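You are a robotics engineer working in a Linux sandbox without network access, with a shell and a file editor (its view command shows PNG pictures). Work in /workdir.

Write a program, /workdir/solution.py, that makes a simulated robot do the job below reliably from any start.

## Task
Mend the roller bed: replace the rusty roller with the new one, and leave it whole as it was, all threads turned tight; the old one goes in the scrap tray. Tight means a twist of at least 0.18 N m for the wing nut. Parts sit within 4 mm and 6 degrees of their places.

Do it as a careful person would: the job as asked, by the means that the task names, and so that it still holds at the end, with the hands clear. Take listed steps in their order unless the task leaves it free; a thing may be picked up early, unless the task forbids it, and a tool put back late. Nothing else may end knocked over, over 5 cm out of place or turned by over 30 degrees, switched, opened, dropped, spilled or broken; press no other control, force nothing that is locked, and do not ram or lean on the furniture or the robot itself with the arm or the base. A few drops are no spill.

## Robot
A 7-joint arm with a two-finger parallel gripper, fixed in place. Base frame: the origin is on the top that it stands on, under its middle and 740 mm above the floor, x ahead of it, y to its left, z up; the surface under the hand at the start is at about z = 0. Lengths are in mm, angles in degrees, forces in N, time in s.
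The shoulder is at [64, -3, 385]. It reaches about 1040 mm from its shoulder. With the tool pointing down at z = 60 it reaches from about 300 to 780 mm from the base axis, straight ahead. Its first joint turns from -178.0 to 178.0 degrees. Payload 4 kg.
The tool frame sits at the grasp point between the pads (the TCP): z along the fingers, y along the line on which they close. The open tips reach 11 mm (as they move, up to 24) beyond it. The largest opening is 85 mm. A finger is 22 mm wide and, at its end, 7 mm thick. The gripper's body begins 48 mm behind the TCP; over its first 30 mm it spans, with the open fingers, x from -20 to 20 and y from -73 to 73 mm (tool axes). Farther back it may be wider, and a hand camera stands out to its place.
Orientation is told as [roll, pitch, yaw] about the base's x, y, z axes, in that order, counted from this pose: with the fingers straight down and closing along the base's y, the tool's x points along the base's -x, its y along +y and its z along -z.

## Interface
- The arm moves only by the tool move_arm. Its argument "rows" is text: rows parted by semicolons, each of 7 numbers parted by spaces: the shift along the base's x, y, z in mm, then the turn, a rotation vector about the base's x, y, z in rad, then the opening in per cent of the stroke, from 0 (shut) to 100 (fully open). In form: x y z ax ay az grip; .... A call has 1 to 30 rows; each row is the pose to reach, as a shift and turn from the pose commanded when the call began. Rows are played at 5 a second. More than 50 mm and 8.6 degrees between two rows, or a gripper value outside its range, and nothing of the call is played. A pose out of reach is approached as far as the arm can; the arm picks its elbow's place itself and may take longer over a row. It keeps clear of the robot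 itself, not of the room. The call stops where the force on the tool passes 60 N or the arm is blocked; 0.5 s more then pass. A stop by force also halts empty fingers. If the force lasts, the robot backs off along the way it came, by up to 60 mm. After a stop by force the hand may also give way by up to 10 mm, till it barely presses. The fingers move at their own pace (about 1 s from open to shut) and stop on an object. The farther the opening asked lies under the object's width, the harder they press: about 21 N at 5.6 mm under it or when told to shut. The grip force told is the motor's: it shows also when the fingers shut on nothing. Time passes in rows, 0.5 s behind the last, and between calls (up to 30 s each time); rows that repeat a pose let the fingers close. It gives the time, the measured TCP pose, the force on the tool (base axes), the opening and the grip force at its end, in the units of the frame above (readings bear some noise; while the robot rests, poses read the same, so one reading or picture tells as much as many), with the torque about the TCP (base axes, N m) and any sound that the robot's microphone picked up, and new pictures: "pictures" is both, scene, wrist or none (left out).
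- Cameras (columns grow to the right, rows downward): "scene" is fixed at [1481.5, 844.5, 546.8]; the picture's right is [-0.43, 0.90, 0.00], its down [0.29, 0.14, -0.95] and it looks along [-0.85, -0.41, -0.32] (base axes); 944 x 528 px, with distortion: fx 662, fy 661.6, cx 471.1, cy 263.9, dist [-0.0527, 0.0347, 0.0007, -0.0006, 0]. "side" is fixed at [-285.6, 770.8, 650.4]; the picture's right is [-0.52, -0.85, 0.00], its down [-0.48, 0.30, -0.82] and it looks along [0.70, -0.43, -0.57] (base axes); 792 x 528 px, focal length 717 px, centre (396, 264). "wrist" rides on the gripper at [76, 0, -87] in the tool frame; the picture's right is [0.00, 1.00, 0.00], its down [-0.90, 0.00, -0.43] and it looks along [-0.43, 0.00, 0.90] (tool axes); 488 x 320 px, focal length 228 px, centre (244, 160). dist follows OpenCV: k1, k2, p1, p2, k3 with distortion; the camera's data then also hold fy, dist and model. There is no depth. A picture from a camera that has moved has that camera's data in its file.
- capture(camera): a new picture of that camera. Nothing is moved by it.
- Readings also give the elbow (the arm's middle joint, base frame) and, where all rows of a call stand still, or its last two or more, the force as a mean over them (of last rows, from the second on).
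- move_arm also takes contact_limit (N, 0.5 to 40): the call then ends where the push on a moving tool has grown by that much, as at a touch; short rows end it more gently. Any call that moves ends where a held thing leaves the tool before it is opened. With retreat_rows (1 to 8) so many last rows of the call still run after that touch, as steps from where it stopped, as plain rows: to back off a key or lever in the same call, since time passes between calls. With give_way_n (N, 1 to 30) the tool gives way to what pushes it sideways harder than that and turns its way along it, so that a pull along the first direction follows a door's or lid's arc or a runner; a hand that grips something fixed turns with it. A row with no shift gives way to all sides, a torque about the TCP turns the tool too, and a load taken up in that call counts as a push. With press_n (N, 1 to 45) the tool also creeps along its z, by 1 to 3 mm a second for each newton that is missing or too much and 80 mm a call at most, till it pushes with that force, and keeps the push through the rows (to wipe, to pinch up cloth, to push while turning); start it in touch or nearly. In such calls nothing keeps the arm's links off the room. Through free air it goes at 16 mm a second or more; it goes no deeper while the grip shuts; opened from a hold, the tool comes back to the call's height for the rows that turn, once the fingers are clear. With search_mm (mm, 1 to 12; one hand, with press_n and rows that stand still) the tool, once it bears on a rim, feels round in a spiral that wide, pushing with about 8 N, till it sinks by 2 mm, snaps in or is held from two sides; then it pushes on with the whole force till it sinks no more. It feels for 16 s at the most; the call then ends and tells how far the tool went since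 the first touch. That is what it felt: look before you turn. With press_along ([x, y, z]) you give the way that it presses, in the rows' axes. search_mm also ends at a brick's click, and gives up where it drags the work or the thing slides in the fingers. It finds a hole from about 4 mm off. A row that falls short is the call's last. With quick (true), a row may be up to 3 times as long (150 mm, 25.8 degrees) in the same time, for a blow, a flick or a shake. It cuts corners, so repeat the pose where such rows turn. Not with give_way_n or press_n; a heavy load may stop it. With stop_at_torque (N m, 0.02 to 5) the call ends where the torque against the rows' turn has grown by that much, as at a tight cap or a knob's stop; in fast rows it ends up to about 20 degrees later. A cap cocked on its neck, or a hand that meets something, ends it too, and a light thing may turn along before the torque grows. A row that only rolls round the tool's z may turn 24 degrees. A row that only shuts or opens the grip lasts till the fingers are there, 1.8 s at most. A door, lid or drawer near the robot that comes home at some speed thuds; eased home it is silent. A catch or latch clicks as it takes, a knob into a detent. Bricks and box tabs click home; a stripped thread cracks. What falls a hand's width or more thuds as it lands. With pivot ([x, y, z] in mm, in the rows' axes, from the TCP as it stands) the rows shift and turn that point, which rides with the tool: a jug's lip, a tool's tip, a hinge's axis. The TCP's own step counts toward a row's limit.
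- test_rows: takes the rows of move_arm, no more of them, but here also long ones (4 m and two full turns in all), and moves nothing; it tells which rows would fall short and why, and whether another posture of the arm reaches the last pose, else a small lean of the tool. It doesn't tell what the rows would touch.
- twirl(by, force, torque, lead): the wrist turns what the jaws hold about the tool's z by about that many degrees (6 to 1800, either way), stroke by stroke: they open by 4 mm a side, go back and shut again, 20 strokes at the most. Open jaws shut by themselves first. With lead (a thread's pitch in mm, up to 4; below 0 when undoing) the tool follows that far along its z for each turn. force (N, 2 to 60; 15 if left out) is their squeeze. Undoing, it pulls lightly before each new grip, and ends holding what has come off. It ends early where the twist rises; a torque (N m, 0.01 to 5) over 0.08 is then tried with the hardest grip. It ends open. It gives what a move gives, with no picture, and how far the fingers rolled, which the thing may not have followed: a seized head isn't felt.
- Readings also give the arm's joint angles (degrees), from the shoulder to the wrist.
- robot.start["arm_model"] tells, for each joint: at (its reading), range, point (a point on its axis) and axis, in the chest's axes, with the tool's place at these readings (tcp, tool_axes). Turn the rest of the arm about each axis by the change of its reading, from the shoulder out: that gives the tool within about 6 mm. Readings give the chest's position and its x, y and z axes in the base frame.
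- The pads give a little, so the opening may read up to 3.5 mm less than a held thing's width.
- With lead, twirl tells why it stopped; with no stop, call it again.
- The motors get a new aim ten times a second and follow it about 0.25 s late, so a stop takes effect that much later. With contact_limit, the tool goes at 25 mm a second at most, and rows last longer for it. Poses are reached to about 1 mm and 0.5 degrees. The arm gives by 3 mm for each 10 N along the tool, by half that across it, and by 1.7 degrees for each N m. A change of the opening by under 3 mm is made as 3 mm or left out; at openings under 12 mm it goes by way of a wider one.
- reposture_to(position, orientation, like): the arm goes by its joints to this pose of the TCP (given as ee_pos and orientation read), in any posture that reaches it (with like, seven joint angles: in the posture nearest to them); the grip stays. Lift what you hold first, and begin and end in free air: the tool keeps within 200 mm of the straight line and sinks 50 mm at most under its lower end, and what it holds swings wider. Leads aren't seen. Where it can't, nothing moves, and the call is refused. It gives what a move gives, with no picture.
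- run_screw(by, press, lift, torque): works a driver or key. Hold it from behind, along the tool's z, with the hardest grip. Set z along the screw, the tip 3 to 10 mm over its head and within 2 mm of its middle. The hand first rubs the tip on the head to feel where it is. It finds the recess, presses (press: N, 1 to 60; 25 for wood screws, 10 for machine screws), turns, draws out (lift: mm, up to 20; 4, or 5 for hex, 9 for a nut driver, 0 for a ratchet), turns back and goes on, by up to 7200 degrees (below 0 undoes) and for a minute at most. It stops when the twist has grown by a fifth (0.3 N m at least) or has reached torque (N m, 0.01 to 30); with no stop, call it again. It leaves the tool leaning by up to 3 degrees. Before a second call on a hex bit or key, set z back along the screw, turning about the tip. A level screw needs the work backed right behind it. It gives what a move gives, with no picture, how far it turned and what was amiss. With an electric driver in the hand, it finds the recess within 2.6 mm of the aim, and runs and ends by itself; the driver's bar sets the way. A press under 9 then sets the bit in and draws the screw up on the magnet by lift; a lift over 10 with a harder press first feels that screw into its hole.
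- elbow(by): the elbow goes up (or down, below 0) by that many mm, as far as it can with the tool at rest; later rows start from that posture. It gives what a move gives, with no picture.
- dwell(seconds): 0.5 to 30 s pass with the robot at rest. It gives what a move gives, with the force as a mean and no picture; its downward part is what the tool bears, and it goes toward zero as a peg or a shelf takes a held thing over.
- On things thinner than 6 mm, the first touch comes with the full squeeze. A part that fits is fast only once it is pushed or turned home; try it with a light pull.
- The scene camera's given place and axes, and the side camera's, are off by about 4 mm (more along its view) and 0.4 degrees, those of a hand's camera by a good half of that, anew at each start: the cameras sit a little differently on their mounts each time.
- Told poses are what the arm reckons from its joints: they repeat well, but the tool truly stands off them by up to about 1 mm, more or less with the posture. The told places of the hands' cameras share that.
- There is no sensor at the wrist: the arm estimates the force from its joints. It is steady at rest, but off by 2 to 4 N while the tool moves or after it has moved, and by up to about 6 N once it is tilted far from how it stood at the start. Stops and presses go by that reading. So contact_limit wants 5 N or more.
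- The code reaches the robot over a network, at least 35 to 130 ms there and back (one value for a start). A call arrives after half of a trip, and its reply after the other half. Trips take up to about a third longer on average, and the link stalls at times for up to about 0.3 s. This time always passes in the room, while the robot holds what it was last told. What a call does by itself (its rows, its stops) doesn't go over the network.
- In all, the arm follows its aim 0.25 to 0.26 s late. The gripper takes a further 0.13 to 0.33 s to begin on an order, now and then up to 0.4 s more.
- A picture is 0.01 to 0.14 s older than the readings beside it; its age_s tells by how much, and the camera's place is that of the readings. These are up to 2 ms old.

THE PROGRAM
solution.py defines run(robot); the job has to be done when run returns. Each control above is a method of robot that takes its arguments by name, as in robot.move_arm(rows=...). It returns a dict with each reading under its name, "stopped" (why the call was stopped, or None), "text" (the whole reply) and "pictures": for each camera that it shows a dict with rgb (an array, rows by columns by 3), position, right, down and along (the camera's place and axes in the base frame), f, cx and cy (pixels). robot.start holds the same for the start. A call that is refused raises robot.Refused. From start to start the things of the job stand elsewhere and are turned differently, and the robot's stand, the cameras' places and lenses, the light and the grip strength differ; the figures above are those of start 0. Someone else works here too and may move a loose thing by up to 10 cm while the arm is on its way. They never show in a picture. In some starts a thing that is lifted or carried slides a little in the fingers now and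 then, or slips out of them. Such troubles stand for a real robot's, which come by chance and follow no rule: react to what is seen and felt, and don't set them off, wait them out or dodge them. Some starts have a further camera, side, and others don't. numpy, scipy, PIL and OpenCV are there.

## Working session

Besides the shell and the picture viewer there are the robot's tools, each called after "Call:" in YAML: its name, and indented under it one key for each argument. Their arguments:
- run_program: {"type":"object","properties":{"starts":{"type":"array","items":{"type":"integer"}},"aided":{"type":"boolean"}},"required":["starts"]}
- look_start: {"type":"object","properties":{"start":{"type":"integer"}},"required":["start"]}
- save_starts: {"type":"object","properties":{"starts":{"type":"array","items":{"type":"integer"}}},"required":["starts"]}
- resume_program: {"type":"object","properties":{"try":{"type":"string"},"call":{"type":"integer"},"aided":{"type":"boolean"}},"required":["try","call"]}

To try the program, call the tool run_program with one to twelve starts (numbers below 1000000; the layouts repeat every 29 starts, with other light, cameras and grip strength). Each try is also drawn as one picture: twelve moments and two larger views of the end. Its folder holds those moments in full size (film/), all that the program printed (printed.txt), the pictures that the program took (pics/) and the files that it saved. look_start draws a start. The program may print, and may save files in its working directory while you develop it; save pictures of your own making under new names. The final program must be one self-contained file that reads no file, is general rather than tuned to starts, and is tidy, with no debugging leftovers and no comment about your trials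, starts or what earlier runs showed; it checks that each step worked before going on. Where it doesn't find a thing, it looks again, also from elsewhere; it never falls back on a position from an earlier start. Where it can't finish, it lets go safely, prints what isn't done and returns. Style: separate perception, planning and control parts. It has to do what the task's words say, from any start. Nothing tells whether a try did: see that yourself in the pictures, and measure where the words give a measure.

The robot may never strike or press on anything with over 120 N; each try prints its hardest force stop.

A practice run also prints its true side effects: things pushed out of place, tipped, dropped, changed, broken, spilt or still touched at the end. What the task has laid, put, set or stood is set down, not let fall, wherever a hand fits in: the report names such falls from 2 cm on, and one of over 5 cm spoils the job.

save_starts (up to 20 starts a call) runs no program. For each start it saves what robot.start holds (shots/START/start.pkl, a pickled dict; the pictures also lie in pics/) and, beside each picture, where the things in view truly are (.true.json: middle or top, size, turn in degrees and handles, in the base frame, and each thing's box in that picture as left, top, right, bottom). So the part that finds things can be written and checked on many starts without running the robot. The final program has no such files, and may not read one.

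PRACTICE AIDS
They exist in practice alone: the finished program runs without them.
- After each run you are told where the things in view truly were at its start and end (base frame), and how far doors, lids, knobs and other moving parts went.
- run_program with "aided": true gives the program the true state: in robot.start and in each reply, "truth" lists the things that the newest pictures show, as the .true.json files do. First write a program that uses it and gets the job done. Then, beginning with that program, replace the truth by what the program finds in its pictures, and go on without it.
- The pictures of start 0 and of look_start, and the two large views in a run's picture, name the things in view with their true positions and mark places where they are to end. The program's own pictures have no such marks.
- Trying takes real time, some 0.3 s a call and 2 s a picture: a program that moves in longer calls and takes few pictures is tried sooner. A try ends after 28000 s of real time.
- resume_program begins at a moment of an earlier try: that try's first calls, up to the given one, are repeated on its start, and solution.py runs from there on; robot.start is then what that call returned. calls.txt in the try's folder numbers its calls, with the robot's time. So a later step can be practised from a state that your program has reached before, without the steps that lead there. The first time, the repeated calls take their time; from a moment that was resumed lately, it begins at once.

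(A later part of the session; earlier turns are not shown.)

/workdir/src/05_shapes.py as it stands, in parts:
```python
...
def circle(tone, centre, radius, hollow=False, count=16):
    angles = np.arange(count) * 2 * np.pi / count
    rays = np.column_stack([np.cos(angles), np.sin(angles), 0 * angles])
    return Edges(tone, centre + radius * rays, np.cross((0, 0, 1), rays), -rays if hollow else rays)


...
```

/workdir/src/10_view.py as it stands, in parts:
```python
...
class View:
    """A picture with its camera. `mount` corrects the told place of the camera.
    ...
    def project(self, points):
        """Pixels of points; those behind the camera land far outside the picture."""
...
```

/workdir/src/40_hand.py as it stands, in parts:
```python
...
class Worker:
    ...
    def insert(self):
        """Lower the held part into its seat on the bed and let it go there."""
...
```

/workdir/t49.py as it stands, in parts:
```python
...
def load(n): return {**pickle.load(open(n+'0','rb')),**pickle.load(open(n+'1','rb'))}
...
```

Call:
run_program:
  starts: [214,217,218,219,220,221,222,223,224,225,226,227]
  aided: true

```text
start 214: the program ran to its end; ended at 1165 s after 587 calls; force stops 0; side effects: none; picture: runs/062_start214/film.png
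truly, at the start (base frame, mm): roller middle [307.0, 335.0, 47.0], turned 45.0 degrees; roller middle [352.0, 380.0, 47.0], turned 45.0 degrees; new roller middle [196.0, 253.0, 27.0], turned 45.0 degrees; roller middle [443.0, 471.0, 47.0], turned 45.0 degrees; side guide middle [442.0, 336.0, 68.0], turned 45.0 degrees; side guide middle [308.0, 470.0, 68.0], turned 45.0 degrees; gauge bridge middle [375.0, 403.0, 97.0], turned 45.0 degrees; wing nut middle [442.0, 336.0, 123.0], turned 45.0 degrees; wing nut middle [307.0, 470.0, 123.0], turned 45.0 degrees; rusty roller middle [397.0, 426.0, 47.0], turned 45.0 degrees; bed scrap top [590.0, 699.0, 4.0], turned 26.0 degrees
truly, at the end (base frame, mm): roller middle [307.0, 335.0, 47.0], turned 45.0 degrees; roller middle [352.0, 380.0, 47.0], turned 45.0 degrees; new roller middle [397.0, 427.0, 47.0], turned 45.0 degrees; roller middle [443.0, 471.0, 47.0], turned 45.0 degrees; side guide middle [442.0, 338.0, 68.0], turned 45.0 degrees; side guide middle [307.0, 472.0, 68.0], turned 45.0 degrees; gauge bridge middle [375.0, 403.0, 97.0], turned 45.0 degrees; wing nut middle [442.0, 336.0, 123.0], turned -93.0 degrees; wing nut middle [308.0, 470.0, 123.0], turned 106.0 degrees; rusty roller middle [592.0, 702.0, 23.0], turned 27.0 degrees; bed scrap top [590.0, 699.0, 4.0], turned 26.0 degrees; leaflet middle [57.0, 528.0, 133.0], turned 50.0 degrees; scrap tray middle [590.0, 699.0, 20.0], turned 26.0 degrees
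The roller bed is mended.
back #276; locate rusty roller #277; back #336; locate side guide #337; back #376; locate bridge #377; back #585 calls 588 t 1165.4

start 217: the program ran to its end; ended at 1085 s after 584 calls; force stops 0; side effects: none; picture: runs/062_start217/film.png
truly, at the start (base frame, mm): roller middle [236.0, 335.0, 47.0], turned 45.0 degrees; roller middle [281.0, 380.0, 47.0], turned 45.0 degrees; new roller middle [125.0, 253.0, 27.0], turned 45.0 degrees; roller middle [372.0, 471.0, 47.0], turned 45.0 degrees; side guide middle [371.0, 336.0, 68.0], turned 45.0 degrees; side guide middle [237.0, 470.0, 68.0], turned 45.0 degrees; gauge bridge middle [304.0, 403.0, 97.0], turned 45.0 degrees; wing nut middle [371.0, 336.0, 123.0], turned 45.0 degrees; wing nut middle [237.0, 470.0, 123.0], turned 45.0 degrees; rusty roller middle [327.0, 426.0, 47.0], turned 45.0 degrees; bed scrap top [496.0, 731.0, 4.0], turned 72.0 degrees
truly, at the end (base frame, mm): roller middle [236.0, 335.0, 47.0], turned 45.0 degrees; roller middle [281.0, 380.0, 47.0], turned 45.0 degrees; new roller middle [327.0, 425.0, 47.0], turned 45.0 degrees; roller middle [372.0, 471.0, 47.0], turned 45.0 degrees; side guide middle [372.0, 336.0, 68.0], turned 45.0 degrees; side guide middle [238.0, 471.0, 68.0], turned 45.0 degrees; gauge bridge middle [305.0, 404.0, 97.0], turned 45.0 degrees; wing nut middle [371.0, 336.0, 123.0], turned -83.0 degrees; wing nut middle [237.0, 470.0, 123.0], turned 117.0 degrees; rusty roller middle [497.0, 734.0, 23.0], turned 72.0 degrees; bed scrap top [496.0, 731.0, 4.0], turned 72.0 degrees; leaflet middle [-3.0, 588.0, 133.0], turned 47.0 degrees; scrap tray middle [496.0, 731.0, 20.0], turned 72.0 degrees
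The roller bed is mended.
back #271; locate rusty roller #272; back #357; locate bridge #358; back #582 calls 585 t 1084.8

start 218: the program ran to its end; ended at 982 s after 568 calls; force stops 0; side effects: none; picture: runs/062_start218/film.png
truly, at the start (base frame, mm): roller middle [201.0, 300.0, 47.0], turned 45.0 degrees; roller middle [246.0, 345.0, 47.0], turned 45.0 degrees; new roller middle [66.0, 435.0, 19.0], turned -23.0 degrees; roller middle [336.0, 436.0, 47.0], turned 45.0 degrees; side guide middle [336.0, 301.0, 68.0], turned 45.0 degrees; side guide middle [201.0, 435.0, 68.0], turned 45.0 degrees; gauge bridge middle [269.0, 368.0, 97.0], turned 45.0 degrees; wing nut middle [336.0, 301.0, 123.0], turned 45.0 degrees; wing nut middle [201.0, 435.0, 123.0], turned 45.0 degrees; rusty roller middle [291.0, 390.0, 47.0], turned 45.0 degrees; bed scrap top [414.0, 637.0, 4.0], turned 28.0 degrees; leaflet middle [35.0, 671.0, 133.0], turned 45.0 degrees
truly, at the end (base frame, mm): roller middle [201.0, 300.0, 47.0], turned 45.0 degrees; roller middle [246.0, 345.0, 47.0], turned 45.0 degrees; new roller middle [290.0, 391.0, 47.0], turned 45.0 degrees; roller middle [336.0, 436.0, 47.0], turned 45.0 degrees; side guide middle [337.0, 301.0, 68.0], turned 45.0 degrees; side guide middle [202.0, 436.0, 68.0], turned 45.0 degrees; gauge bridge middle [268.0, 369.0, 97.0], turned 45.0 degrees; wing nut middle [336.0, 301.0, 123.0], turned -92.0 degrees; wing nut middle [201.0, 435.0, 123.0], turned 121.0 degrees; rusty roller middle [405.0, 633.0, 23.0], turned 28.0 degrees; bed scrap top [414.0, 637.0, 4.0], turned 28.0 degrees; leaflet middle [35.0, 671.0, 133.0], turned 45.0 degrees; scrap tray middle [414.0, 637.0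, 20.0], turned 28.0 degrees
The roller bed is mended.
back #566 calls 569 t 982.2

start 219: the program ran to its end; ended at 975 s after 553 calls; force stops 0; side effects: none; picture: runs/062_start219/film.png
truly, at the start (base frame, mm): roller middle [655.0, -117.0, 47.0], turned 135.0 degrees; roller middle [610.0, -72.0, 47.0], turned 135.0 degrees; new roller middle [737.0, -228.0, 27.0], turned 135.0 degrees; roller middle [519.0, 19.0, 47.0], turned 135.0 degrees; side guide middle [654.0, 18.0, 68.0], turned 135.0 degrees; side guide middle [520.0, -116.0, 68.0], turned 135.0 degrees; gauge bridge middle [587.0, -49.0, 97.0], turned 135.0 degrees; wing nut middle [654.0, 18.0, 123.0], turned 135.0 degrees; wing nut middle [520.0, -116.0, 123.0], turned 135.0 degrees; rusty roller middle [564.0, -27.0, 47.0], turned 135.0 degrees; bed scrap top [340.0, 127.0, 4.0], turned 124.0 degrees; leaflet middle [432.0, -290.0, 133.0], turned 144.0 degrees; scrap tray middle [340.0, 127.0, 20.0], turned 124.0 degrees
truly, at the end (base frame, mm): roller middle [655.0, -117.0, 47.0], turned 135.0 degrees; roller middle [610.0, -72.0, 47.0], turned 135.0 degrees; new roller middle [564.0, -26.0, 47.0], turned 135.0 degrees; roller middle [519.0, 19.0, 47.0], turned 135.0 degrees; side guide middle [655.0, 18.0, 68.0], turned 135.0 degrees; side guide middle [519.0, -116.0, 68.0], turned 135.0 degrees; gauge bridge middle [586.0, -48.0, 97.0], turned 135.0 degrees; wing nut middle [654.0, 18.0, 123.0], turned -160.0 degrees; wing nut middle [520.0, -116.0, 123.0], turned -155.0 degrees; rusty roller middle [340.0, 128.0, 23.0], turned 124.0 degrees; bed scrap top [340.0, 127.0, 4.0], turned 124.0 degrees; leaflet middle [432.0, -290.0, 133.0], turned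 144.0 degrees; scrap tray middle [340.0, 127.0, 20.0], turned 124.0 degrees
The roller bed is mended.
back #331; locate side guide #332; back #551 calls 554 t 974.7

start 220: the program ran to its end; ended at 1208 s after 650 calls; force stops 0; side effects: none; picture: runs/062_start220/film.png
truly, at the start (base frame, mm): roller middle [330.0, 404.0, 47.0], turned 90.0 degrees; roller middle [330.0, 468.0, 47.0], turned 90.0 degrees; new roller middle [310.0, 267.0, 27.0], turned 90.0 degrees; roller middle [330.0, 596.0, 47.0], turned 90.0 degrees; side guide middle [425.0, 500.0, 68.0], turned 90.0 degrees; side guide middle [235.0, 500.0, 68.0], turned 90.0 degrees; gauge bridge middle [330.0, 500.0, 97.0], turned 90.0 degrees; wing nut middle [425.0, 500.0, 123.0], turned 90.0 degrees; wing nut middle [235.0, 500.0, 123.0], turned 90.0 degrees; rusty roller middle [330.0, 532.0, 47.0], turned 90.0 degrees; bed scrap top [174.0, 823.0, 4.0], turned 86.0 degrees; leaflet middle [-2.0, 454.0, 133.0], turned 93.0 degrees
truly, at the end (base frame, mm): roller middle [330.0, 404.0, 47.0], turned 90.0 degrees; roller middle [330.0, 468.0, 47.0], turned 90.0 degrees; new roller middle [331.0, 533.0, 47.0], turned 90.0 degrees; roller middle [330.0, 596.0, 47.0], turned 90.0 degrees; side guide middle [425.0, 501.0, 68.0], turned 90.0 degrees; side guide middle [235.0, 500.0, 68.0], turned 90.0 degrees; gauge bridge middle [331.0, 501.0, 97.0], turned 90.0 degrees; wing nut middle [425.0, 500.0, 123.0], turned -102.0 degrees; wing nut middle [235.0, 500.0, 123.0], turned 124.0 degrees; rusty roller middle [176.0, 827.0, 23.0], turned -94.0 degrees; bed scrap top [174.0, 823.0, 4.0], turned 86.0 degrees; leaflet middle [-2.0, 454.0, 133.0], turned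 93.0 degrees; scrap tray middle [174.0, 823.0, 20.0], turned 86.0 degrees
The roller bed is mended.
back #294; locate side guide #295; get_free side guide #304; back #318; locate side guide #320; get_free side guide #329; back #343; locate side guide #345; get_free side guide #354; back #368; locate side guide #370; get_free side guide #379; back #391; locate side guide #393; back #648 calls 651 t 1207.9

start 221: the program ran to its end; ended at 1004 s after 591 calls; force stops 0; side effects: none; picture: runs/062_start221/film.png
truly, at the start (base frame, mm): roller middle [655.0, -188.0, 47.0], turned 135.0 degrees; roller middle [610.0, -143.0, 47.0], turned 135.0 degrees; new roller middle [737.0, -298.0, 27.0], turned 135.0 degrees; roller middle [519.0, -52.0, 47.0], turned 135.0 degrees; side guide middle [654.0, -53.0, 68.0], turned 135.0 degrees; side guide middle [520.0, -187.0, 68.0], turned 135.0 degrees; gauge bridge middle [587.0, -120.0, 97.0], turned 135.0 degrees; wing nut middle [654.0, -53.0, 123.0], turned 135.0 degrees; wing nut middle [520.0, -187.0, 123.0], turned 135.0 degrees; rusty roller middle [564.0, -97.0, 47.0], turned 135.0 degrees; bed scrap top [345.0, 140.0, 4.0], turned 117.0 degrees; scrap tray middle [345.0, 140.0, 20.0], turned 117.0 degrees
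truly, at the end (base frame, mm): roller middle [655.0, -188.0, 47.0], turned 135.0 degrees; roller middle [610.0, -143.0, 47.0], turned 135.0 degrees; new roller middle [566.0, -97.0, 47.0], turned -45.0 degrees; roller middle [519.0, -52.0, 47.0], turned 135.0 degrees; side guide middle [655.0, -53.0, 68.0], turned 135.0 degrees; side guide middle [521.0, -187.0, 68.0], turned 135.0 degrees; gauge bridge middle [587.0, -120.0, 97.0], turned 135.0 degrees; wing nut middle [654.0, -53.0, 123.0], turned -141.0 degrees; wing nut middle [520.0, -187.0, 123.0], turned 9.0 degrees; rusty roller middle [344.0, 142.0, 23.0], turned 117.0 degrees; bed scrap top [345.0, 140.0, 4.0], turned 117.0 degrees; leaflet middle [357.0, -326.0, 133.0], turned 128.0 degrees; scrap tray middle [345.0, 140.0, 20.0], turned 117.0 degrees
The roller bed is mended.
back #309; back #329; back #589 calls 592 t 1004.1

start 222: the program ran to its end; ended at 523 s after 295 calls; force stops 0; side effects: none; picture: runs/062_start222/film.png
truly, at the start (base frame, mm): roller middle [259.0, 655.0, 47.0], turned -135.0 degrees; roller middle [214.0, 609.0, 47.0], turned -135.0 degrees; new roller middle [370.0, 737.0, 27.0], turned -135.0 degrees; roller middle [123.0, 519.0, 47.0], turned -135.0 degrees; side guide middle [124.0, 654.0, 68.0], turned -135.0 degrees; side guide middle [258.0, 520.0, 68.0], turned -135.0 degrees; gauge bridge middle [191.0, 587.0, 97.0], turned -135.0 degrees; wing nut middle [124.0, 654.0, 123.0], turned -135.0 degrees; wing nut middle [258.0, 520.0, 123.0], turned -135.0 degrees; rusty roller middle [168.0, 564.0, 47.0], turned -135.0 degrees; bed scrap top [28.0, 312.0, 4.0], turned -105.0 degrees; scrap tray middle [28.0, 312.0, 20.0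], turned -105.0 degrees
truly, at the end (base frame, mm): roller middle [259.0, 655.0, 47.0], turned -135.0 degrees; roller middle [214.0, 609.0, 47.0], turned -135.0 degrees; new roller middle [370.0, 737.0, 27.0], turned -135.0 degrees; roller middle [123.0, 519.0, 47.0], turned -135.0 degrees; side guide middle [-202.0, 259.0, 14.0], turned -97.0 degrees; side guide middle [296.0, 395.0, 14.0], turned -120.0 degrees; gauge bridge middle [-1.0, 451.0, 15.0], turned -113.0 degrees; wing nut middle [40.0, 642.0, 11.0], turned -45.0 degrees; wing nut middle [248.0, 434.0, 11.0], turned -45.0 degrees; rusty roller middle [168.0, 564.0, 47.0], turned -135.0 degrees; bed scrap top [28.0, 312.0, 4.0], turned -105.0 degrees; scrap tray middle [28.0, 312.0, 20.0], turned -105.0 degrees
Stopped: the hand did not get through. Not done: lay the rusty roller in the scrap tray; fit the new roller; put back a side guide; put back a side guide; put back the bridge; turn a wing nut on and tight; turn a wing nut on and tight.
back #253; back #256; back #259; back #262; back #265; back #268; back #271; back #274; back #277; back #280; back #283; back #286; back #289; back #292; back #293 calls 296 t 523.1

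start 223: the program ran to its end; ended at 1068 s after 580 calls; force stops 0; side effects: none; picture: runs/062_start223/film.png
truly, at the start (base frame, mm): roller middle [236.0, 335.0, 47.0], turned 45.0 degrees; roller middle [281.0, 380.0, 47.0], turned 45.0 degrees; new roller middle [197.0, 253.0, 22.0], turned 54.0 degrees; roller middle [372.0, 471.0, 47.0], turned 45.0 degrees; side guide middle [371.0, 336.0, 68.0], turned 45.0 degrees; side guide middle [237.0, 470.0, 68.0], turned 45.0 degrees; gauge bridge middle [304.0, 403.0, 97.0], turned 45.0 degrees; wing nut middle [371.0, 336.0, 123.0], turned 45.0 degrees; wing nut middle [237.0, 470.0, 123.0], turned 45.0 degrees; rusty roller middle [327.0, 426.0, 47.0], turned 45.0 degrees; bed scrap top [488.0, 729.0, 4.0], turned 63.0 degrees; leaflet middle [66.0, 647.0, 133.0], turned 50.0 degrees
truly, at the end (base frame, mm): roller middle [236.0, 335.0, 47.0], turned 45.0 degrees; roller middle [281.0, 380.0, 47.0], turned 45.0 degrees; new roller middle [328.0, 425.0, 47.0], turned 45.0 degrees; roller middle [372.0, 471.0, 47.0], turned 45.0 degrees; side guide middle [371.0, 337.0, 68.0], turned 45.0 degrees; side guide middle [237.0, 472.0, 68.0], turned 45.0 degrees; gauge bridge middle [304.0, 403.0, 97.0], turned 45.0 degrees; wing nut middle [371.0, 336.0, 123.0], turned -102.0 degrees; wing nut middle [237.0, 470.0, 123.0], turned 118.0 degrees; rusty roller middle [492.0, 737.0, 23.0], turned 64.0 degrees; bed scrap top [488.0, 729.0, 4.0], turned 63.0 degrees; leaflet middle [66.0, 647.0, 133.0], turned 50.0 degrees; scrap tray middle [488.0, 729.0, 20.0], turned 63.0 degrees
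The roller bed is mended.
DROP bridge is no #203 z147; back #203; locate bridge #205; back #321; locate side guide #322; back #578 calls 581 t 1067.6

start 224: the program ran to its end; ended at 985 s after 525 calls; force stops 0; side effects: none; picture: runs/062_start224/film.png
truly, at the start (base frame, mm): roller middle [655.0, -117.0, 47.0], turned 135.0 degrees; roller middle [610.0, -72.0, 47.0], turned 135.0 degrees; new roller middle [661.0, -235.0, 19.0], turned -39.0 degrees; roller middle [519.0, 19.0, 47.0], turned 135.0 degrees; side guide middle [654.0, 18.0, 68.0], turned 135.0 degrees; side guide middle [520.0, -116.0, 68.0], turned 135.0 degrees; gauge bridge middle [587.0, -49.0, 97.0], turned 135.0 degrees; wing nut middle [654.0, 18.0, 123.0], turned 135.0 degrees; wing nut middle [520.0, -116.0, 123.0], turned 135.0 degrees; rusty roller middle [564.0, -27.0, 47.0], turned 135.0 degrees; bed scrap top [418.0, 149.0, 4.0], turned 143.0 degrees; scrap tray middle [418.0, 149.0, 20.0], turned 143.0 degrees
truly, at the end (base frame, mm): roller middle [655.0, -117.0, 47.0], turned 135.0 degrees; roller middle [610.0, -72.0, 47.0], turned 135.0 degrees; new roller middle [565.0, -27.0, 47.0], turned 135.0 degrees; roller middle [519.0, 19.0, 47.0], turned 135.0 degrees; side guide middle [655.0, 18.0, 68.0], turned 135.0 degrees; side guide middle [520.0, -116.0, 68.0], turned 135.0 degrees; gauge bridge middle [586.0, -49.0, 97.0], turned 135.0 degrees; wing nut middle [654.0, 18.0, 123.0], turned -134.0 degrees; wing nut middle [520.0, -116.0, 123.0], turned -150.0 degrees; rusty roller middle [419.0, 148.0, 23.0], turned 143.0 degrees; bed scrap top [418.0, 149.0, 4.0], turned 143.0 degrees; leaflet middle [324.0, -265.0, 133.0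], turned 137.0 degrees; scrap tray middle [418.0, 149.0, 20.0], turned 143.0 degrees
The roller bed is mended.
back #523 calls 526 t 985.0

start 225: the program ran to its end; ended at 1072 s after 573 calls; force stops 0; side effects: none; picture: runs/062_start225/film.png
truly, at the start (base frame, mm): roller middle [655.0, -117.0, 47.0], turned 135.0 degrees; roller middle [610.0, -72.0, 47.0], turned 135.0 degrees; new roller middle [737.0, -228.0, 27.0], turned 135.0 degrees; roller middle [519.0, 19.0, 47.0], turned 135.0 degrees; side guide middle [654.0, 18.0, 68.0], turned 135.0 degrees; side guide middle [520.0, -116.0, 68.0], turned 135.0 degrees; gauge bridge middle [587.0, -49.0, 97.0], turned 135.0 degrees; wing nut middle [654.0, 18.0, 123.0], turned 135.0 degrees; wing nut middle [520.0, -116.0, 123.0], turned 135.0 degrees; rusty roller middle [564.0, -27.0, 47.0], turned 135.0 degrees; bed scrap top [365.0, 133.0, 4.0], turned 141.0 degrees; leaflet middle [308.0, -268.0, 133.0], turned 132.0 degrees
truly, at the end (base frame, mm): roller middle [655.0, -117.0, 47.0], turned 135.0 degrees; roller middle [610.0, -72.0, 47.0], turned 135.0 degrees; new roller middle [564.0, -25.0, 47.0], turned 135.0 degrees; roller middle [519.0, 19.0, 47.0], turned 135.0 degrees; side guide middle [654.0, 18.0, 68.0], turned 135.0 degrees; side guide middle [520.0, -116.0, 68.0], turned 135.0 degrees; gauge bridge middle [587.0, -49.0, 97.0], turned 135.0 degrees; wing nut middle [654.0, 18.0, 123.0], turned -157.0 degrees; wing nut middle [520.0, -116.0, 123.0], turned 38.0 degrees; rusty roller middle [364.0, 134.0, 23.0], turned 141.0 degrees; bed scrap top [365.0, 133.0, 4.0], turned 141.0 degrees; leaflet middle [308.0, -268.0, 133.0], turned 132.0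 degrees; scrap tray middle [365.0, 133.0, 20.0], turned 141.0 degrees
The roller bed is mended.
back #363; locate wing nut #364; back #464; locate wing nut #465; back #571 calls 574 t 1071.9

start 226: the program ran to its end; ended at 1058 s after 581 calls; force stops 0; side effects: none; picture: runs/062_start226/film.png
truly, at the start (base frame, mm): roller middle [300.0, -201.0, 47.0], turned -45.0 degrees; roller middle [345.0, -246.0, 47.0], turned -45.0 degrees; new roller middle [304.0, -85.0, 19.0], turned 141.0 degrees; roller middle [436.0, -337.0, 47.0], turned -45.0 degrees; side guide middle [301.0, -336.0, 68.0], turned -45.0 degrees; side guide middle [435.0, -202.0, 68.0], turned -45.0 degrees; gauge bridge middle [368.0, -269.0, 97.0], turned -45.0 degrees; wing nut middle [301.0, -336.0, 123.0], turned -45.0 degrees; wing nut middle [435.0, -202.0, 123.0], turned -45.0 degrees; rusty roller middle [390.0, -291.0, 47.0], turned -45.0 degrees; bed scrap top [715.0, -489.0, 4.0], turned -70.0 degrees; leaflet middle [603.0, -63.0, 133.0], turned -47.0 degrees
truly, at the end (base frame, mm): roller middle [300.0, -201.0, 47.0], turned -45.0 degrees; roller middle [345.0, -246.0, 47.0], turned -45.0 degrees; new roller middle [391.0, -290.0, 47.0], turned -45.0 degrees; roller middle [436.0, -337.0, 47.0], turned -45.0 degrees; side guide middle [301.0, -336.0, 68.0], turned -45.0 degrees; side guide middle [435.0, -202.0, 68.0], turned -45.0 degrees; gauge bridge middle [368.0, -269.0, 97.0], turned -45.0 degrees; wing nut middle [301.0, -336.0, 123.0], turned 69.0 degrees; wing nut middle [435.0, -202.0, 123.0], turned 20.0 degrees; rusty roller middle [716.0, -492.0, 23.0], turned 111.0 degrees; bed scrap top [715.0, -489.0, 4.0], turned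 -70.0 degrees; leaflet middle [603.0, -63.0, 133.0], turned -47.0 degrees
The roller bed is mended.
DROP new roller i #301 z62; back #301; locate new roller #303; back #579 calls 582 t 1057.7

start 227: the program ran to its end; ended at 1049 s after 542 calls; force stops 0; side effects: none; picture: runs/062_start227/film.png
truly, at the start (base frame, mm): roller middle [454.0, 20.0, 47.0], turned 0.0 degrees; roller middle [518.0, 20.0, 47.0], turned 0.0 degrees; new roller middle [375.0, -11.0, 19.0], turned -11.0 degrees; roller middle [646.0, 20.0, 47.0], turned 0.0 degrees; side guide middle [550.0, -75.0, 68.0], turned 0.0 degrees; side guide middle [550.0, 115.0, 68.0], turned 0.0 degrees; gauge bridge middle [550.0, 20.0, 97.0], turned 0.0 degrees; wing nut middle [550.0, -75.0, 123.0], turned 0.0 degrees; wing nut middle [550.0, 115.0, 123.0], turned 0.0 degrees; rusty roller middle [582.0, 20.0, 47.0], turned 0.0 degrees; bed scrap top [932.0, 17.0, 4.0], turned -7.0 degrees; leaflet middle [608.0, 304.0, 133.0], turned -3.0 degrees
truly, at the end (base frame, mm): roller middle [454.0, 20.0, 47.0], turned 0.0 degrees; roller middle [518.0, 20.0, 47.0], turned 0.0 degrees; new roller middle [583.0, 20.0, 47.0], turned 0.0 degrees; roller middle [646.0, 20.0, 47.0], turned 0.0 degrees; side guide middle [551.0, -76.0, 68.0], turned 0.0 degrees; side guide middle [551.0, 115.0, 68.0], turned 0.0 degrees; gauge bridge middle [551.0, 20.0, 97.0], turned 0.0 degrees; wing nut middle [550.0, -75.0, 123.0], turned -162.0 degrees; wing nut middle [550.0, 115.0, 123.0], turned 55.0 degrees; rusty roller middle [963.0, 12.0, 23.0], turned -7.0 degrees; bed scrap top [932.0, 17.0, 4.0], turned -7.0 degrees; leaflet middle [608.0, 304.0, 133.0], turned -3.0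 degrees
The roller bed is mended.
back #540 calls 543 t 1048.8
```

```bash
cd /workdir; grep -n "> scrap" -B 8 -A 9 runs/062_start222/log.txt | cut -c1-560 | head -18; sed -n '248,258p' runs/062_start222/all.txt | cut -c1-200; cat src/30_control.py
```

```text
93-    inspect #232 True q0.86 [ 0.9  0.1 29.1][-0.  0.  0.] ERR [ 1.5  0.  -0.7] yaw -0.1 tilt 0
94-    > lift  #232
95-      inspect #234 True q0.97 [ 0.7  0.2 29.4][-0.  -0.2 -0. ] ERR [ 0.8 -1.  -1.3] yaw -0.1 tilt 0
96-  > park  #234
97-    inspect #245 True q1.00 [ 0.5  0.6 29.6][-0.  -0.1 -0. ] ERR [ 1.5 -0.7 -1. ] yaw -0.3 tilt 0
98-    #247 t470 [-201.4  258.7   28.7] F [0.1, 1.0, 1.1] Tz 0.03 w 24.0 stopped in row 2: the force on the tool changed by as much as was asked; the commanded pose now lies on the ro 
99-    inspect #248 True q1.00 [ 0.5  0.5 29.5][-0.  -0.1 -0.1] ERR [ 1.5 -0.8 -0.3] yaw -0.4 tilt 0
100-    > let_go  #248
101:> scrap rusty roller #250
102-  > take rusty roller #250
103-    SHORT #253 [-200.9  258.2  101.8][179.9   0.   82.7] t: 477.2 | ee_pos: [-200.9, 258.2, 101.8] | orientation: [0.1, 0.0, -97.3] | force: [0.2, 0.3, -1.0] | wrist_torque: [0.04, 0.19, -0.07] | gripper_width: 52.5 | grip_force: 0.1 | joint angles: [131.3, 39.8, -5.3, 121.9, 10.7, 18.8, -62.8] | elbow: [-113.1, 205.9, 708.2] | out of reach, approached as far as the arm can: row 1 (row 1: the arm would meet the robot's body; short by 20.0 mm and 2.0 degrees) | joints allow a turn about the to
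104-    ! Blocked('the hand did not get through')
105-  ! Blocked('the hand did not get through')
106-> back_off  #253
107-  SHORT #254 [-200.8  258.1  101.7][179.9   0.   82.6] t: 478.0 | ee_pos: [-200.8, 258.1, 101.7] | orientation: [0.1, 0.0, -97.4] | force: [0.2, 0.4, -0.9] | wrist_torque: [0.04, 0.18, -0.08] | gripper_width: 52.5 | grip_force: 0.0 | joint angles: [131.3, 39.8, -5.3, 121.9, 10.7, 18.8, -62.8] | elbow: [-113.1, 205.9, 708.2] | out of reach, approached as far as the arm can: row 1 (row 1: the arm would meet the robot's body; short by 22.0 mm and 0.0 degrees) | joints allow a turn about the to
108:> scrap rusty roller #254
109-  > take rusty roller #254
110-    SHORT #256 [-200.9  258.1  101.7][179.9   0.   82.6] t: 480.5 | ee_pos: [-200.9, 258.1, 101.7] | orientation: [0.1, 0.0, -97.4] | force: [0.2, 0.3, -1.0] | wrist_torque: [0.03, 0.18, -0.08] | gripper_width: 52.5 | grip_force: 0.0 | joint angles: [131.3, 39.8, -5.3, 121.9, 10.7, 18.8, -62.8] | elbow: [-113.1, 205.9, 708.2] | out of reach, approached as far as the arm can: row 1 (row 1: the arm would meet the robot's body; short by 21.0 mm and 3.0 degrees) | joints allow a turn about the to
#247 t470.5 [-201.4  258.7   28.7][180.    0.1  82.7] aim [-201.3  257.8   69.6][-180.     0.1   82.5] F [0.1, 1.0, 1.1] T [-0.36, 0.17, 0.03] w 24.0 [133.  51.  -2. 121.  12.   8. -64.] stopped in ro
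#248 t471.3 [-201.1  257.8   29.2][179.9   0.1  82.7] aim [-201.3  257.8   28.7][-180.     0.1   82.5] F [0.1, 0.0, -3.1] T [0.05, 0.22, 0.06] w 24.0 [134.  51.  -2. 122.  12.   8. -64.] 
#249 t472.5 [-201.2  258.1   28.9][180.    0.   82.7] aim [-201.3  257.8   28.7][-180.     0.1   82.5] F [-0.1, -0.1, -1.3] T [0.1, 0.24, 0.05] w 33.5 [134.  51.  -2. 122.  12.   8. -64.] 
#250 t473.6 [-200.7  258.3   74.2][180.   -0.1  82.6] aim [-201.3  257.8   28.7][-180.     0.1   82.5] F [-0.4, -0.7, -1.5] T [0.15, 0.11, -0.05] w 33.5 [132.  44.  -4. 122.  11.  14. -63.] 
#251 t475.5 [-200.5  258.    73.8][179.9   0.   82.6] aim [-201.3  257.9   73.7][-180.     0.1   82.5] F [-0.1, -0.5, -1.2] T [0.1, 0.14, -0.03] w 52.5 [132.  44.  -4. 122.  11.  14. -63.] 
#252 t476.4 [-200.5  257.4  101.1][180.    0.   82.7] aim [-201.3  257.9   73.7][-180.     0.1   82.5] F [0.2, 0.2, -0.5] T [0.12, 0.16, -0.03] w 52.5 [131.  40.  -5. 122.  11.  19. -63.] 
#253 t477.2 [-200.9  258.2  101.8][179.9   0.   82.7] aim [-201.2  257.8  101.1][-180.     0.1   82.5] F [0.2, 0.3, -1.0] T [0.04, 0.19, -0.07] w 52.5 [131.  40.  -5. 122.  11.  19. -63.] 
#254 t478.0 [-200.8  258.1  101.7][179.9   0.   82.6] aim [-200.9  258.2  101.8][179.9   0.   82.7] F [0.2, 0.4, -0.9] T [0.04, 0.18, -0.08] w 52.5 [131.  40.  -5. 122.  11.  19. -63.] 
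#255 t479.6 [-200.9  258.1  101.7][179.9   0.   82.6] aim [-200.8  258.1  101.7][179.9   0.   82.6] F [0.3, 0.5, -1.0] T [0.02, 0.22, -0.07] w 52.5 [131.  40.  -5. 122.  11.  19. -63.] 
#256 t480.5 [-200.9  258.1  101.7][179.9   0.   82.6] aim [-200.8  258.1  101.7][179.9   0.   82.6] F [0.2, 0.3, -1.0] T [0.03, 0.18, -0.08] w 52.5 [131.  40.  -5. 122.  11.  19. -63.] 
#257 t481.3 [-200.9  258.1  101.7][179.9   0.   82.6] aim [-200.9  258.1  101.7][179.9   0.   82.6] F [0.2, 0.4, -1.1] T [0.03, 0.2, -0.08] w 52.5 [131.  40.  -5. 122.  11.  19. -63.] 


# ======================================================================================
# Control
# ======================================================================================

def tool_pose(reading):
    R = Rotation.from_euler("xyz", reading["orientation"], degrees=True).as_matrix()
    return Pose(reading["ee_pos"], R @ TOOL_DOWN)


class Arm:
    """Moves the tool to poses in the base frame. `pose` is where it is, `aim` where it was told to be."""

    STROKE, MOST_ROWS = 85.0, 30
    STILL = (np.zeros(3), np.zeros(3))

    def __init__(self, robot):
        self.robot, self.mount = robot, np.zeros(6)
        self.note(robot.start)
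        self.aim, self.samples = self.pose, 1
        self.opening = min(self.width, self.STROKE)

    def note(self, reading):
        self.reading, self.pose, self.joints = reading, tool_pose(reading), reading["joint angles"]
        self.width, self.lift, self.twist = reading["gripper_width"], reading["force"][2], reading["wrist_torque"][2]

    def call(self, control, **arguments):
        try:
            self.note(control(**arguments))
        except self.robot.Refused as refusal:
            raise Blocked(f"the robot refused a move ({refusal})") from refusal

    def play(self, steps, **options):
        """One call; steps are (shift, rotation vector) from the aim. True if the last one was reached."""
        grip = float(np.clip(100 * self.opening / self.STROKE, 0, 100))
        rows = ";".join(" ".join(f"{v:.4f}" for v in (*shift, *spin, grip)) for shift, spin in steps)
        self.call(self.robot.move_arm, rows=rows, **options)
        shift, spin = steps[-1]
        goal = Pose(self.aim.p + shift, Rotation.from_rotvec(spin).as_matrix() @ self.aim.R)
        stopped = self.reading["stopped"] or ""
        arrived = not stopped and goal.near(self.pose, 10, 5)
        if "row's line" in stopped and np.any(shift):
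            goal = self.aim.toward(goal, np.dot(self.pose.p - self.aim.p, shift) / np.dot(shift, shift))
            known = goal.near(self.pose, 3, 3)
        else:
            known = arrived and "out of reach" not in self.reading["text"]
        self.aim, self.samples = (goal, self.samples) if known else (self.pose, 1)
        return arrived

    def settle(self):
        """After a move through free air: let the measured pose correct what is known of the aim."""
        self.samples = min(self.samples + 1, 6)
        self.aim = self.aim.toward(self.pose, 1 / self.samples)

    def follow(self, poses, **options):
        """Pass through closely spaced poses. True if the last one was reached."""
        poses = list(poses)
        while poses:
            steps = []
            while poses and len(steps) < self.MOST_ROWS and (not steps or self.aim.angle(poses[0]) < 170):
                pose = poses.pop(0)
                steps.append((pose.p - self.aim.p, Rotation.from_matrix(pose.R @ self.aim.R.T).as_rotvec()))
            if not self.play(steps, **options):
                return False
        return True

    def move(self, target):
        return self.follow(line(self.aim, target))

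    def rise_to(self, height):
        """Go up if the tool is lower than this. True if it is about that high then."""
        if self.aim.p[2] < height - 5:
            self.move(within_reach(self.aim.at_height(height)))
        return self.aim.p[2] > height - 20

    def feel(self, target, force):
        """Move straight and slowly, stopping at a push of this force. True if the target was reached."""
        return self.follow(line(self.aim, target), contact_limit=force)

    def roll(self, degrees, rise=0.0, step=20.0, **options):
        """Turn the upright tool about its axis, anticlockwise from above. True if it got all the way."""
        count = int(np.ceil(abs(degrees) / step))
        return self.play([(np.array([0, 0, rise * t]), np.array([0, 0, np.radians(degrees * t)]))
                          for t in np.arange(1, count + 1) / count], **options)

    def seek_hole(self, force, spread):
        """Press down and feel round in a spiral till what is held sinks in."""
        self.play([self.STILL] * 2, press_n=force, search_mm=spread)
        self.aim, self.samples = self.pose, 0

    def raise_elbow(self, within):
        """Bring the elbow within some degrees of the upright plane through the shoulder and the wrist."""
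        for _ in range(4):
            if abs(self.joints[2]) > within:
                self.call(self.robot.elbow, by=100)

    def unwind(self):
        """Turn the upright hand to the middle of its range and bring the elbow up."""
        if abs(self.joints[6]) > 100:
            self.roll(-self.joints[6])
        self.raise_elbow(35)

    @property
    def wrist_flipped(self):
        return self.joints[5] < 0

    def reposture(self, tool):
        """Go by the joints to an upright pose of the tool, in the usual posture. The hand may swing out on the way."""
        orientation = Rotation.from_matrix(tool.R @ TOOL_DOWN.T).as_euler("xyz", degrees=True)
        like = [bearing(tool.p), 20, 0, 100, 0, 60, wrist_angle(tool)]
        self.call(self.robot.reposture_to, position=tool.p.tolist(), orientation=orientation.tolist(), like=like)
        self.aim, self.samples = self.pose, 1

    def set_opening(self, opening):
        """Drive the fingers to an opening and wait till they rest; returns their width."""
        self.opening = opening
        for _ in range(3):
            before = self.width
            self.play([self.STILL])
            if abs(self.width - opening) < 3.5 or abs(self.width - before) < 0.3 or (opening == 0 and self.gripping):
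                break
        return self.width

    @property
    def gripping(self):
        return self.reading["grip_force"] > 12

    def look(self):
        """What the hand camera sees past the fingers."""
        self.play([self.STILL], pictures="wrist")
        fingers = moved(finger_boxes(self.width), self.pose)
        return View(self.reading["pictures"]["wrist"], self.mount).behind(fingers, wholly=True)

    def fixed_views(self):
        """New pictures of the cameras in the room."""
        names = [name for name in self.robot.start["pictures"] if name != "wrist"]
        return [View(self.robot.capture(camera=name)["pictures"][name]) for name in names]
```

```bash
cd /workdir && sed -n '236,246p' runs/062_start222/all.txt | cut -c1-170; grep -n "STAND_BOXES" -A 4 src/05_shapes.py | head -12; ls runs/062_start222/film | tail -3; grep -h "robot's body" runs/0[3-6]*/log.txt | awk '{print $3,$4,$5}' | cut -c1-40 | sort | uniq -c | sort -rn | head; grep -l "robot's body" runs/0[3-6]*/log.txt; python3 - <<'EOF'
import cv2,glob
F=sorted(glob.glob('/workdir/runs/062_start222/film/*')); print(F[-4:])
im=cv2.imread('/workdir/runs/062_start222/film.png'); cv2.imwrite('/workdir/v/a0.png',im[600:])
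EOF
```

```text
#235 t449.9 [124.6 653.6 172.3][-179.9   -0.    44.9] aim [124.3 653.4 162.2][180.   0.  45.] F [-1.0, 1.1, -1.3] T [-0.12, 0.04, -0.04] w 24.0 [ 73.  64. -32.  51.  30. 
#236 t456.6 [-192.3  265.2  172.4][179.8   0.1  81.3] aim [124.3 653.5 172.2][-180.    -0.    44.9] F [0.1, -0.2, -2.0] T [0.1, 0.16, 0.05] w 24.0 [ 99.  40. -50. 119.  4
#237 t457.4 [-200.8  258.2  172.3][179.8   0.1  82.7] aim [-192.1  265.3  172.2][-180.     0.2   81.3] F [-1.2, 0.1, -2.0] T [0.04, 0.01, 0.01] w 24.0 [101.  40. -50. 118
#238 t458.3 [-200.8  258.1  172.1][179.8   0.2  82.7] aim [-200.9  257.7  172.2][180.    0.2  82.5] F [-0.9, -0.1, -2.0] T [0.01, 0.03, 0.02] w 24.0 [101.  40. -50. 118. 
#239 t459.2 [-200.8  258.2  172.1][179.8   0.2  82.7] aim [-200.9  257.7  172.2][180.    0.2  82.5] F [-1.0, -0.1, -2.0] T [-0.01, 0.01, 0.03] w 24.0 [101.  40. -50. 118.
#240 t460.1 [-200.8  258.2  172.1][179.8   0.2  82.7] aim [-200.9  257.7  172.2][180.    0.2  82.5] F [-0.9, -0.1, -2.0] T [0.0, 0.01, 0.02] w 24.0 [101.  40. -50. 118.  
#241 t461.0 [-200.8  258.2  172.1][179.8   0.2  82.7] aim [-200.9  257.7  172.2][180.    0.2  82.5] F [-0.9, -0.1, -2.0] T [0.01, 0.01, 0.03] w 24.0 [101.  40. -50. 118. 
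#242 t462.4 [-201.4  257.5   73.8][179.9   0.2  82.7] aim [-200.9  257.7  172.2][180.    0.2  82.5] F [-0.6, 0.8, -2.7] T [-0.06, 0.05, 0.09] w 24.0 [ 111.   50.  -34.  1
#243 t464.3 [-200.9  257.5   74.2][179.8   0.2  82.7] aim [-201.   257.6   74.3][180.    0.2  82.5] F [-1.7, 1.8, -1.8] T [-0.24, -0.13, 0.05] w 24.0 [124.  45. -15. 122.
#244 t466.1 [-201.2  258.    74.7][179.8   0.2  82.7] aim [-201.   257.6   74.3][180.    0.2  82.5] F [-1.5, 1.0, -1.4] T [-0.11, -0.1, 0.03] w 24.0 [132.  44.  -4. 122. 
#245 t466.9 [-201.2  258.    74.6][179.8   0.2  82.7] aim [-201.   257.6   74.3][180.    0.2  82.5] F [-1.6, 1.0, -1.4] T [-0.12, -0.11, 0.02] w 24.0 [132.  44.  -4. 122.
41:STAND_BOXES = [Box.standing(240, 436, 97, foot=55), Box.standing(230, 230, 55),
42-               Box.standing(70, 70, 900, y=150), Box.standing(110, 110, 420, x=60)]
43-
44-
45-def tip_reach(opening):
09_352s.png
10_438s.png
11_523s.png
     17 [-200.9 258.1 101.7][179.9
     12 [-200.8 258.1 101.7][179.9
     11 [-60. 371.4 389.7][180.
      2 [-59.9 371.4 389.7][180.
      1 [-60.1 371.4 389.6][180.
      1 [-59.7 371.4 415.
      1 [-57.7 373.1 401.9][180.
      1 [-200.9 258.2 101.8][179.9
      1 [-164.5 249.2 170.2]
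      1 [-164.4 248.9 170.
runs/038_start44/log.txt
runs/044_start107/log.txt
runs/045_start107/log.txt
runs/062_start222/log.txt
['/workdir/runs/062_start222/film/08_299s.png', '/workdir/runs/062_start222/film/09_352s.png', '/workdir/runs/062_start222/film/10_438s.png', '/workdir/runs/062_start222/film/11_523s.png']
```

View /workdir/v/a0.png

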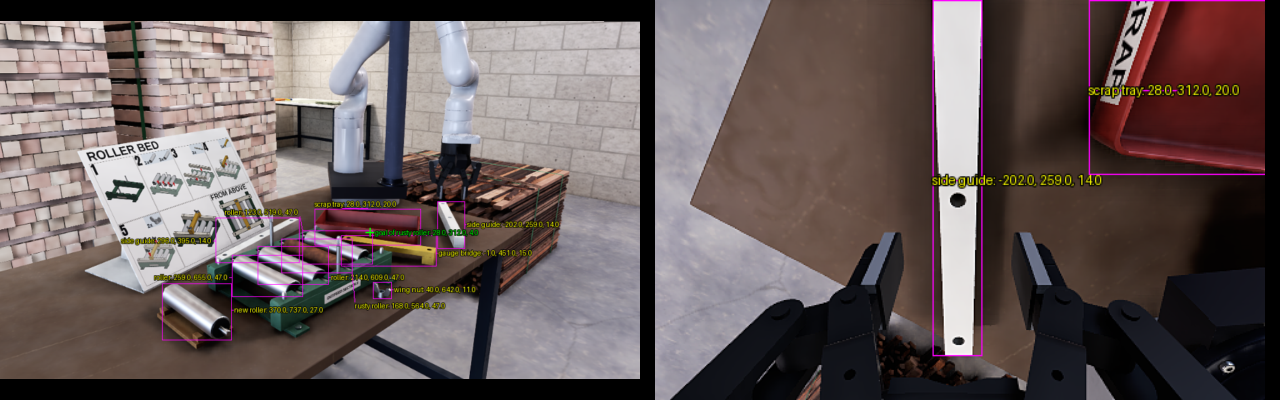

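```bash
cd /workdir && cat > t65.py <<'EOF'
import glob,re,numpy as np
rows={}
for f in sorted(glob.glob('runs/0[3-6]*/all.txt')):
    run=f.split('/')[1]
    best=None
    for l in open(f):
        m=re.match(r'#(\d+) t\S+ \[([^\]]*)\].* w \S+ \[([^\]]*)\]',l)
        if not m or int(m[1])<25: continue
        p=np.array(m[2].split(),float); j=np.array(m[3].split(),float)
        b=np.degrees(np.arctan2(p[1],p[0]-60)); r=np.hypot(p[1],p[0]-60)
        if j[0]>104 or b>110:
            if best is None or j[0]>best[0]: best=(j[0],j[1],j[2],round(b),round(r),p[2],int(m[1]))
    if best: rows[run]=best
for k,v in rows.items():
    if k>='040': print(k,int(k.split('start')[1])%29,*[int(x) for x in v])
EOF
python3 t65.py; grep -h "robot's body" runs/038_start44/log.txt runs/044_start107/log.txt | cut -c1-330 | sed -n '1p;4p'; grep -n "robot's body" runs/062_start222/log.txt | head -1 | wc -c; python3 - <<'EOF'
import os,sys; os.chdir('/workdir'); sys.path.insert(0,'.')
from lib import *
import json
print(os.listdir('runs/062_start222/pics')[:3], [f for f in os.listdir('runs/062_start222/pics') if 'scene' in f])
EOF
```

```text
040_start48 19 129 42 24 114 484 165 310
045_start107 20 105 50 -4 107 361 32 356
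047_start121 5 124 41 32 102 405 129 313
047_start124 8 115 51 -2 116 380 32 382
048_start130 14 130 54 1 115 348 25 652
048_start131 15 116 50 -6 120 352 32 301
049_start131 15 120 47 -6 123 362 53 219
050_start135 19 162 29 36 136 355 189 306
051_start135 19 165 46 11 136 407 279 286
051_start140 24 111 87 94 64 386 94 292
051_start141 25 149 33 69 91 419 280 299
052_start141 25 149 34 70 91 419 280 316
053_start144 28 150 32 48 97 414 280 949
053_start150 5 149 74 -1 110 393 32 287
054_start151 6 108 51 -5 112 358 31 348
054_start153 8 114 44 -3 116 379 77 220
054_start159 14 105 50 -2 107 349 32 360
054_start160 15 108 54 59 72 458 140 131
055_start164 19 136 39 4 133 368 102 251
055_start166 21 116 60 53 65 343 74 364
056_start175 1 112 51 0 113 330 26 197
056_start179 5 108 39 9 101 407 124 381
056_start180 6 107 51 -6 111 366 31 204
056_start182 8 115 51 -3 117 380 32 407
057_start189 15 123 50 -1 124 360 32 220
059_start202 28 118 83 -2 98 423 36 261
060_start208 5 154 55 54 107 324 106 405
060_start209 6 107 38 12 99 393 125 384
060_start211 8 116 51 -1 116 381 32 392
062_start217 14 99 34 -22 115 347 186 365
062_start218 15 150 34 52 112 337 177 346
062_start222 19 134 51 -2 135 367 29 248
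    #454 t742 [-164.5  249.2  170.2] F [-0.3, -0.9, -2.9] Tz -0.04 w 32.0 stopped in row 4: the arm was blocked (upper arm on the robot's body); the commanded pose is now the measured  
  #457 t744 [-163.4  251.2  171.4] F [1.3, 0.0, -2.5] Tz 0.02 w 32.0 stopped in row 1: the arm was blocked (arm near the robot's body); the commanded pose is now the measured one 
502
['284_wrist.png', '272_wrist.png', '016_wrist.json'] ['000_scene.png', '000_scene.json']
```

```bash
cd /workdir && cat > t66.py <<'EOF'
from lib import *
import json
ims=[]
for d in ('runs/062_start222','runs/062_start218','runs/060_start208','runs/055_start164'):
    j=json.load(open(d+'/pics/000_scene.json')); im=cv2.imread(d+'/pics/000_scene.png')
    j=j.get('camera',j) if isinstance(j.get('camera'),dict) else j
    try: v=View(dict(j,rgb=im[...,::-1]))
    except Exception as e: print(j,e); break
    for z in range(100,1000,100):
        for xy,c in (((0,150),(0,0,255)),((60,0),(0,255,0))):
            u=v.project(np.array([[*xy,z]],float))[0]; cv2.circle(im,tuple(int(x) for x in u),3,c,-1)
    ims.append(cv2.resize(im,(708,396)))
cv2.imwrite('v/a0.png',np.vstack([np.hstack(ims[:2]),np.hstack(ims[2:])]))
EOF
python3 t66.py
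```

```text
(no output)
```

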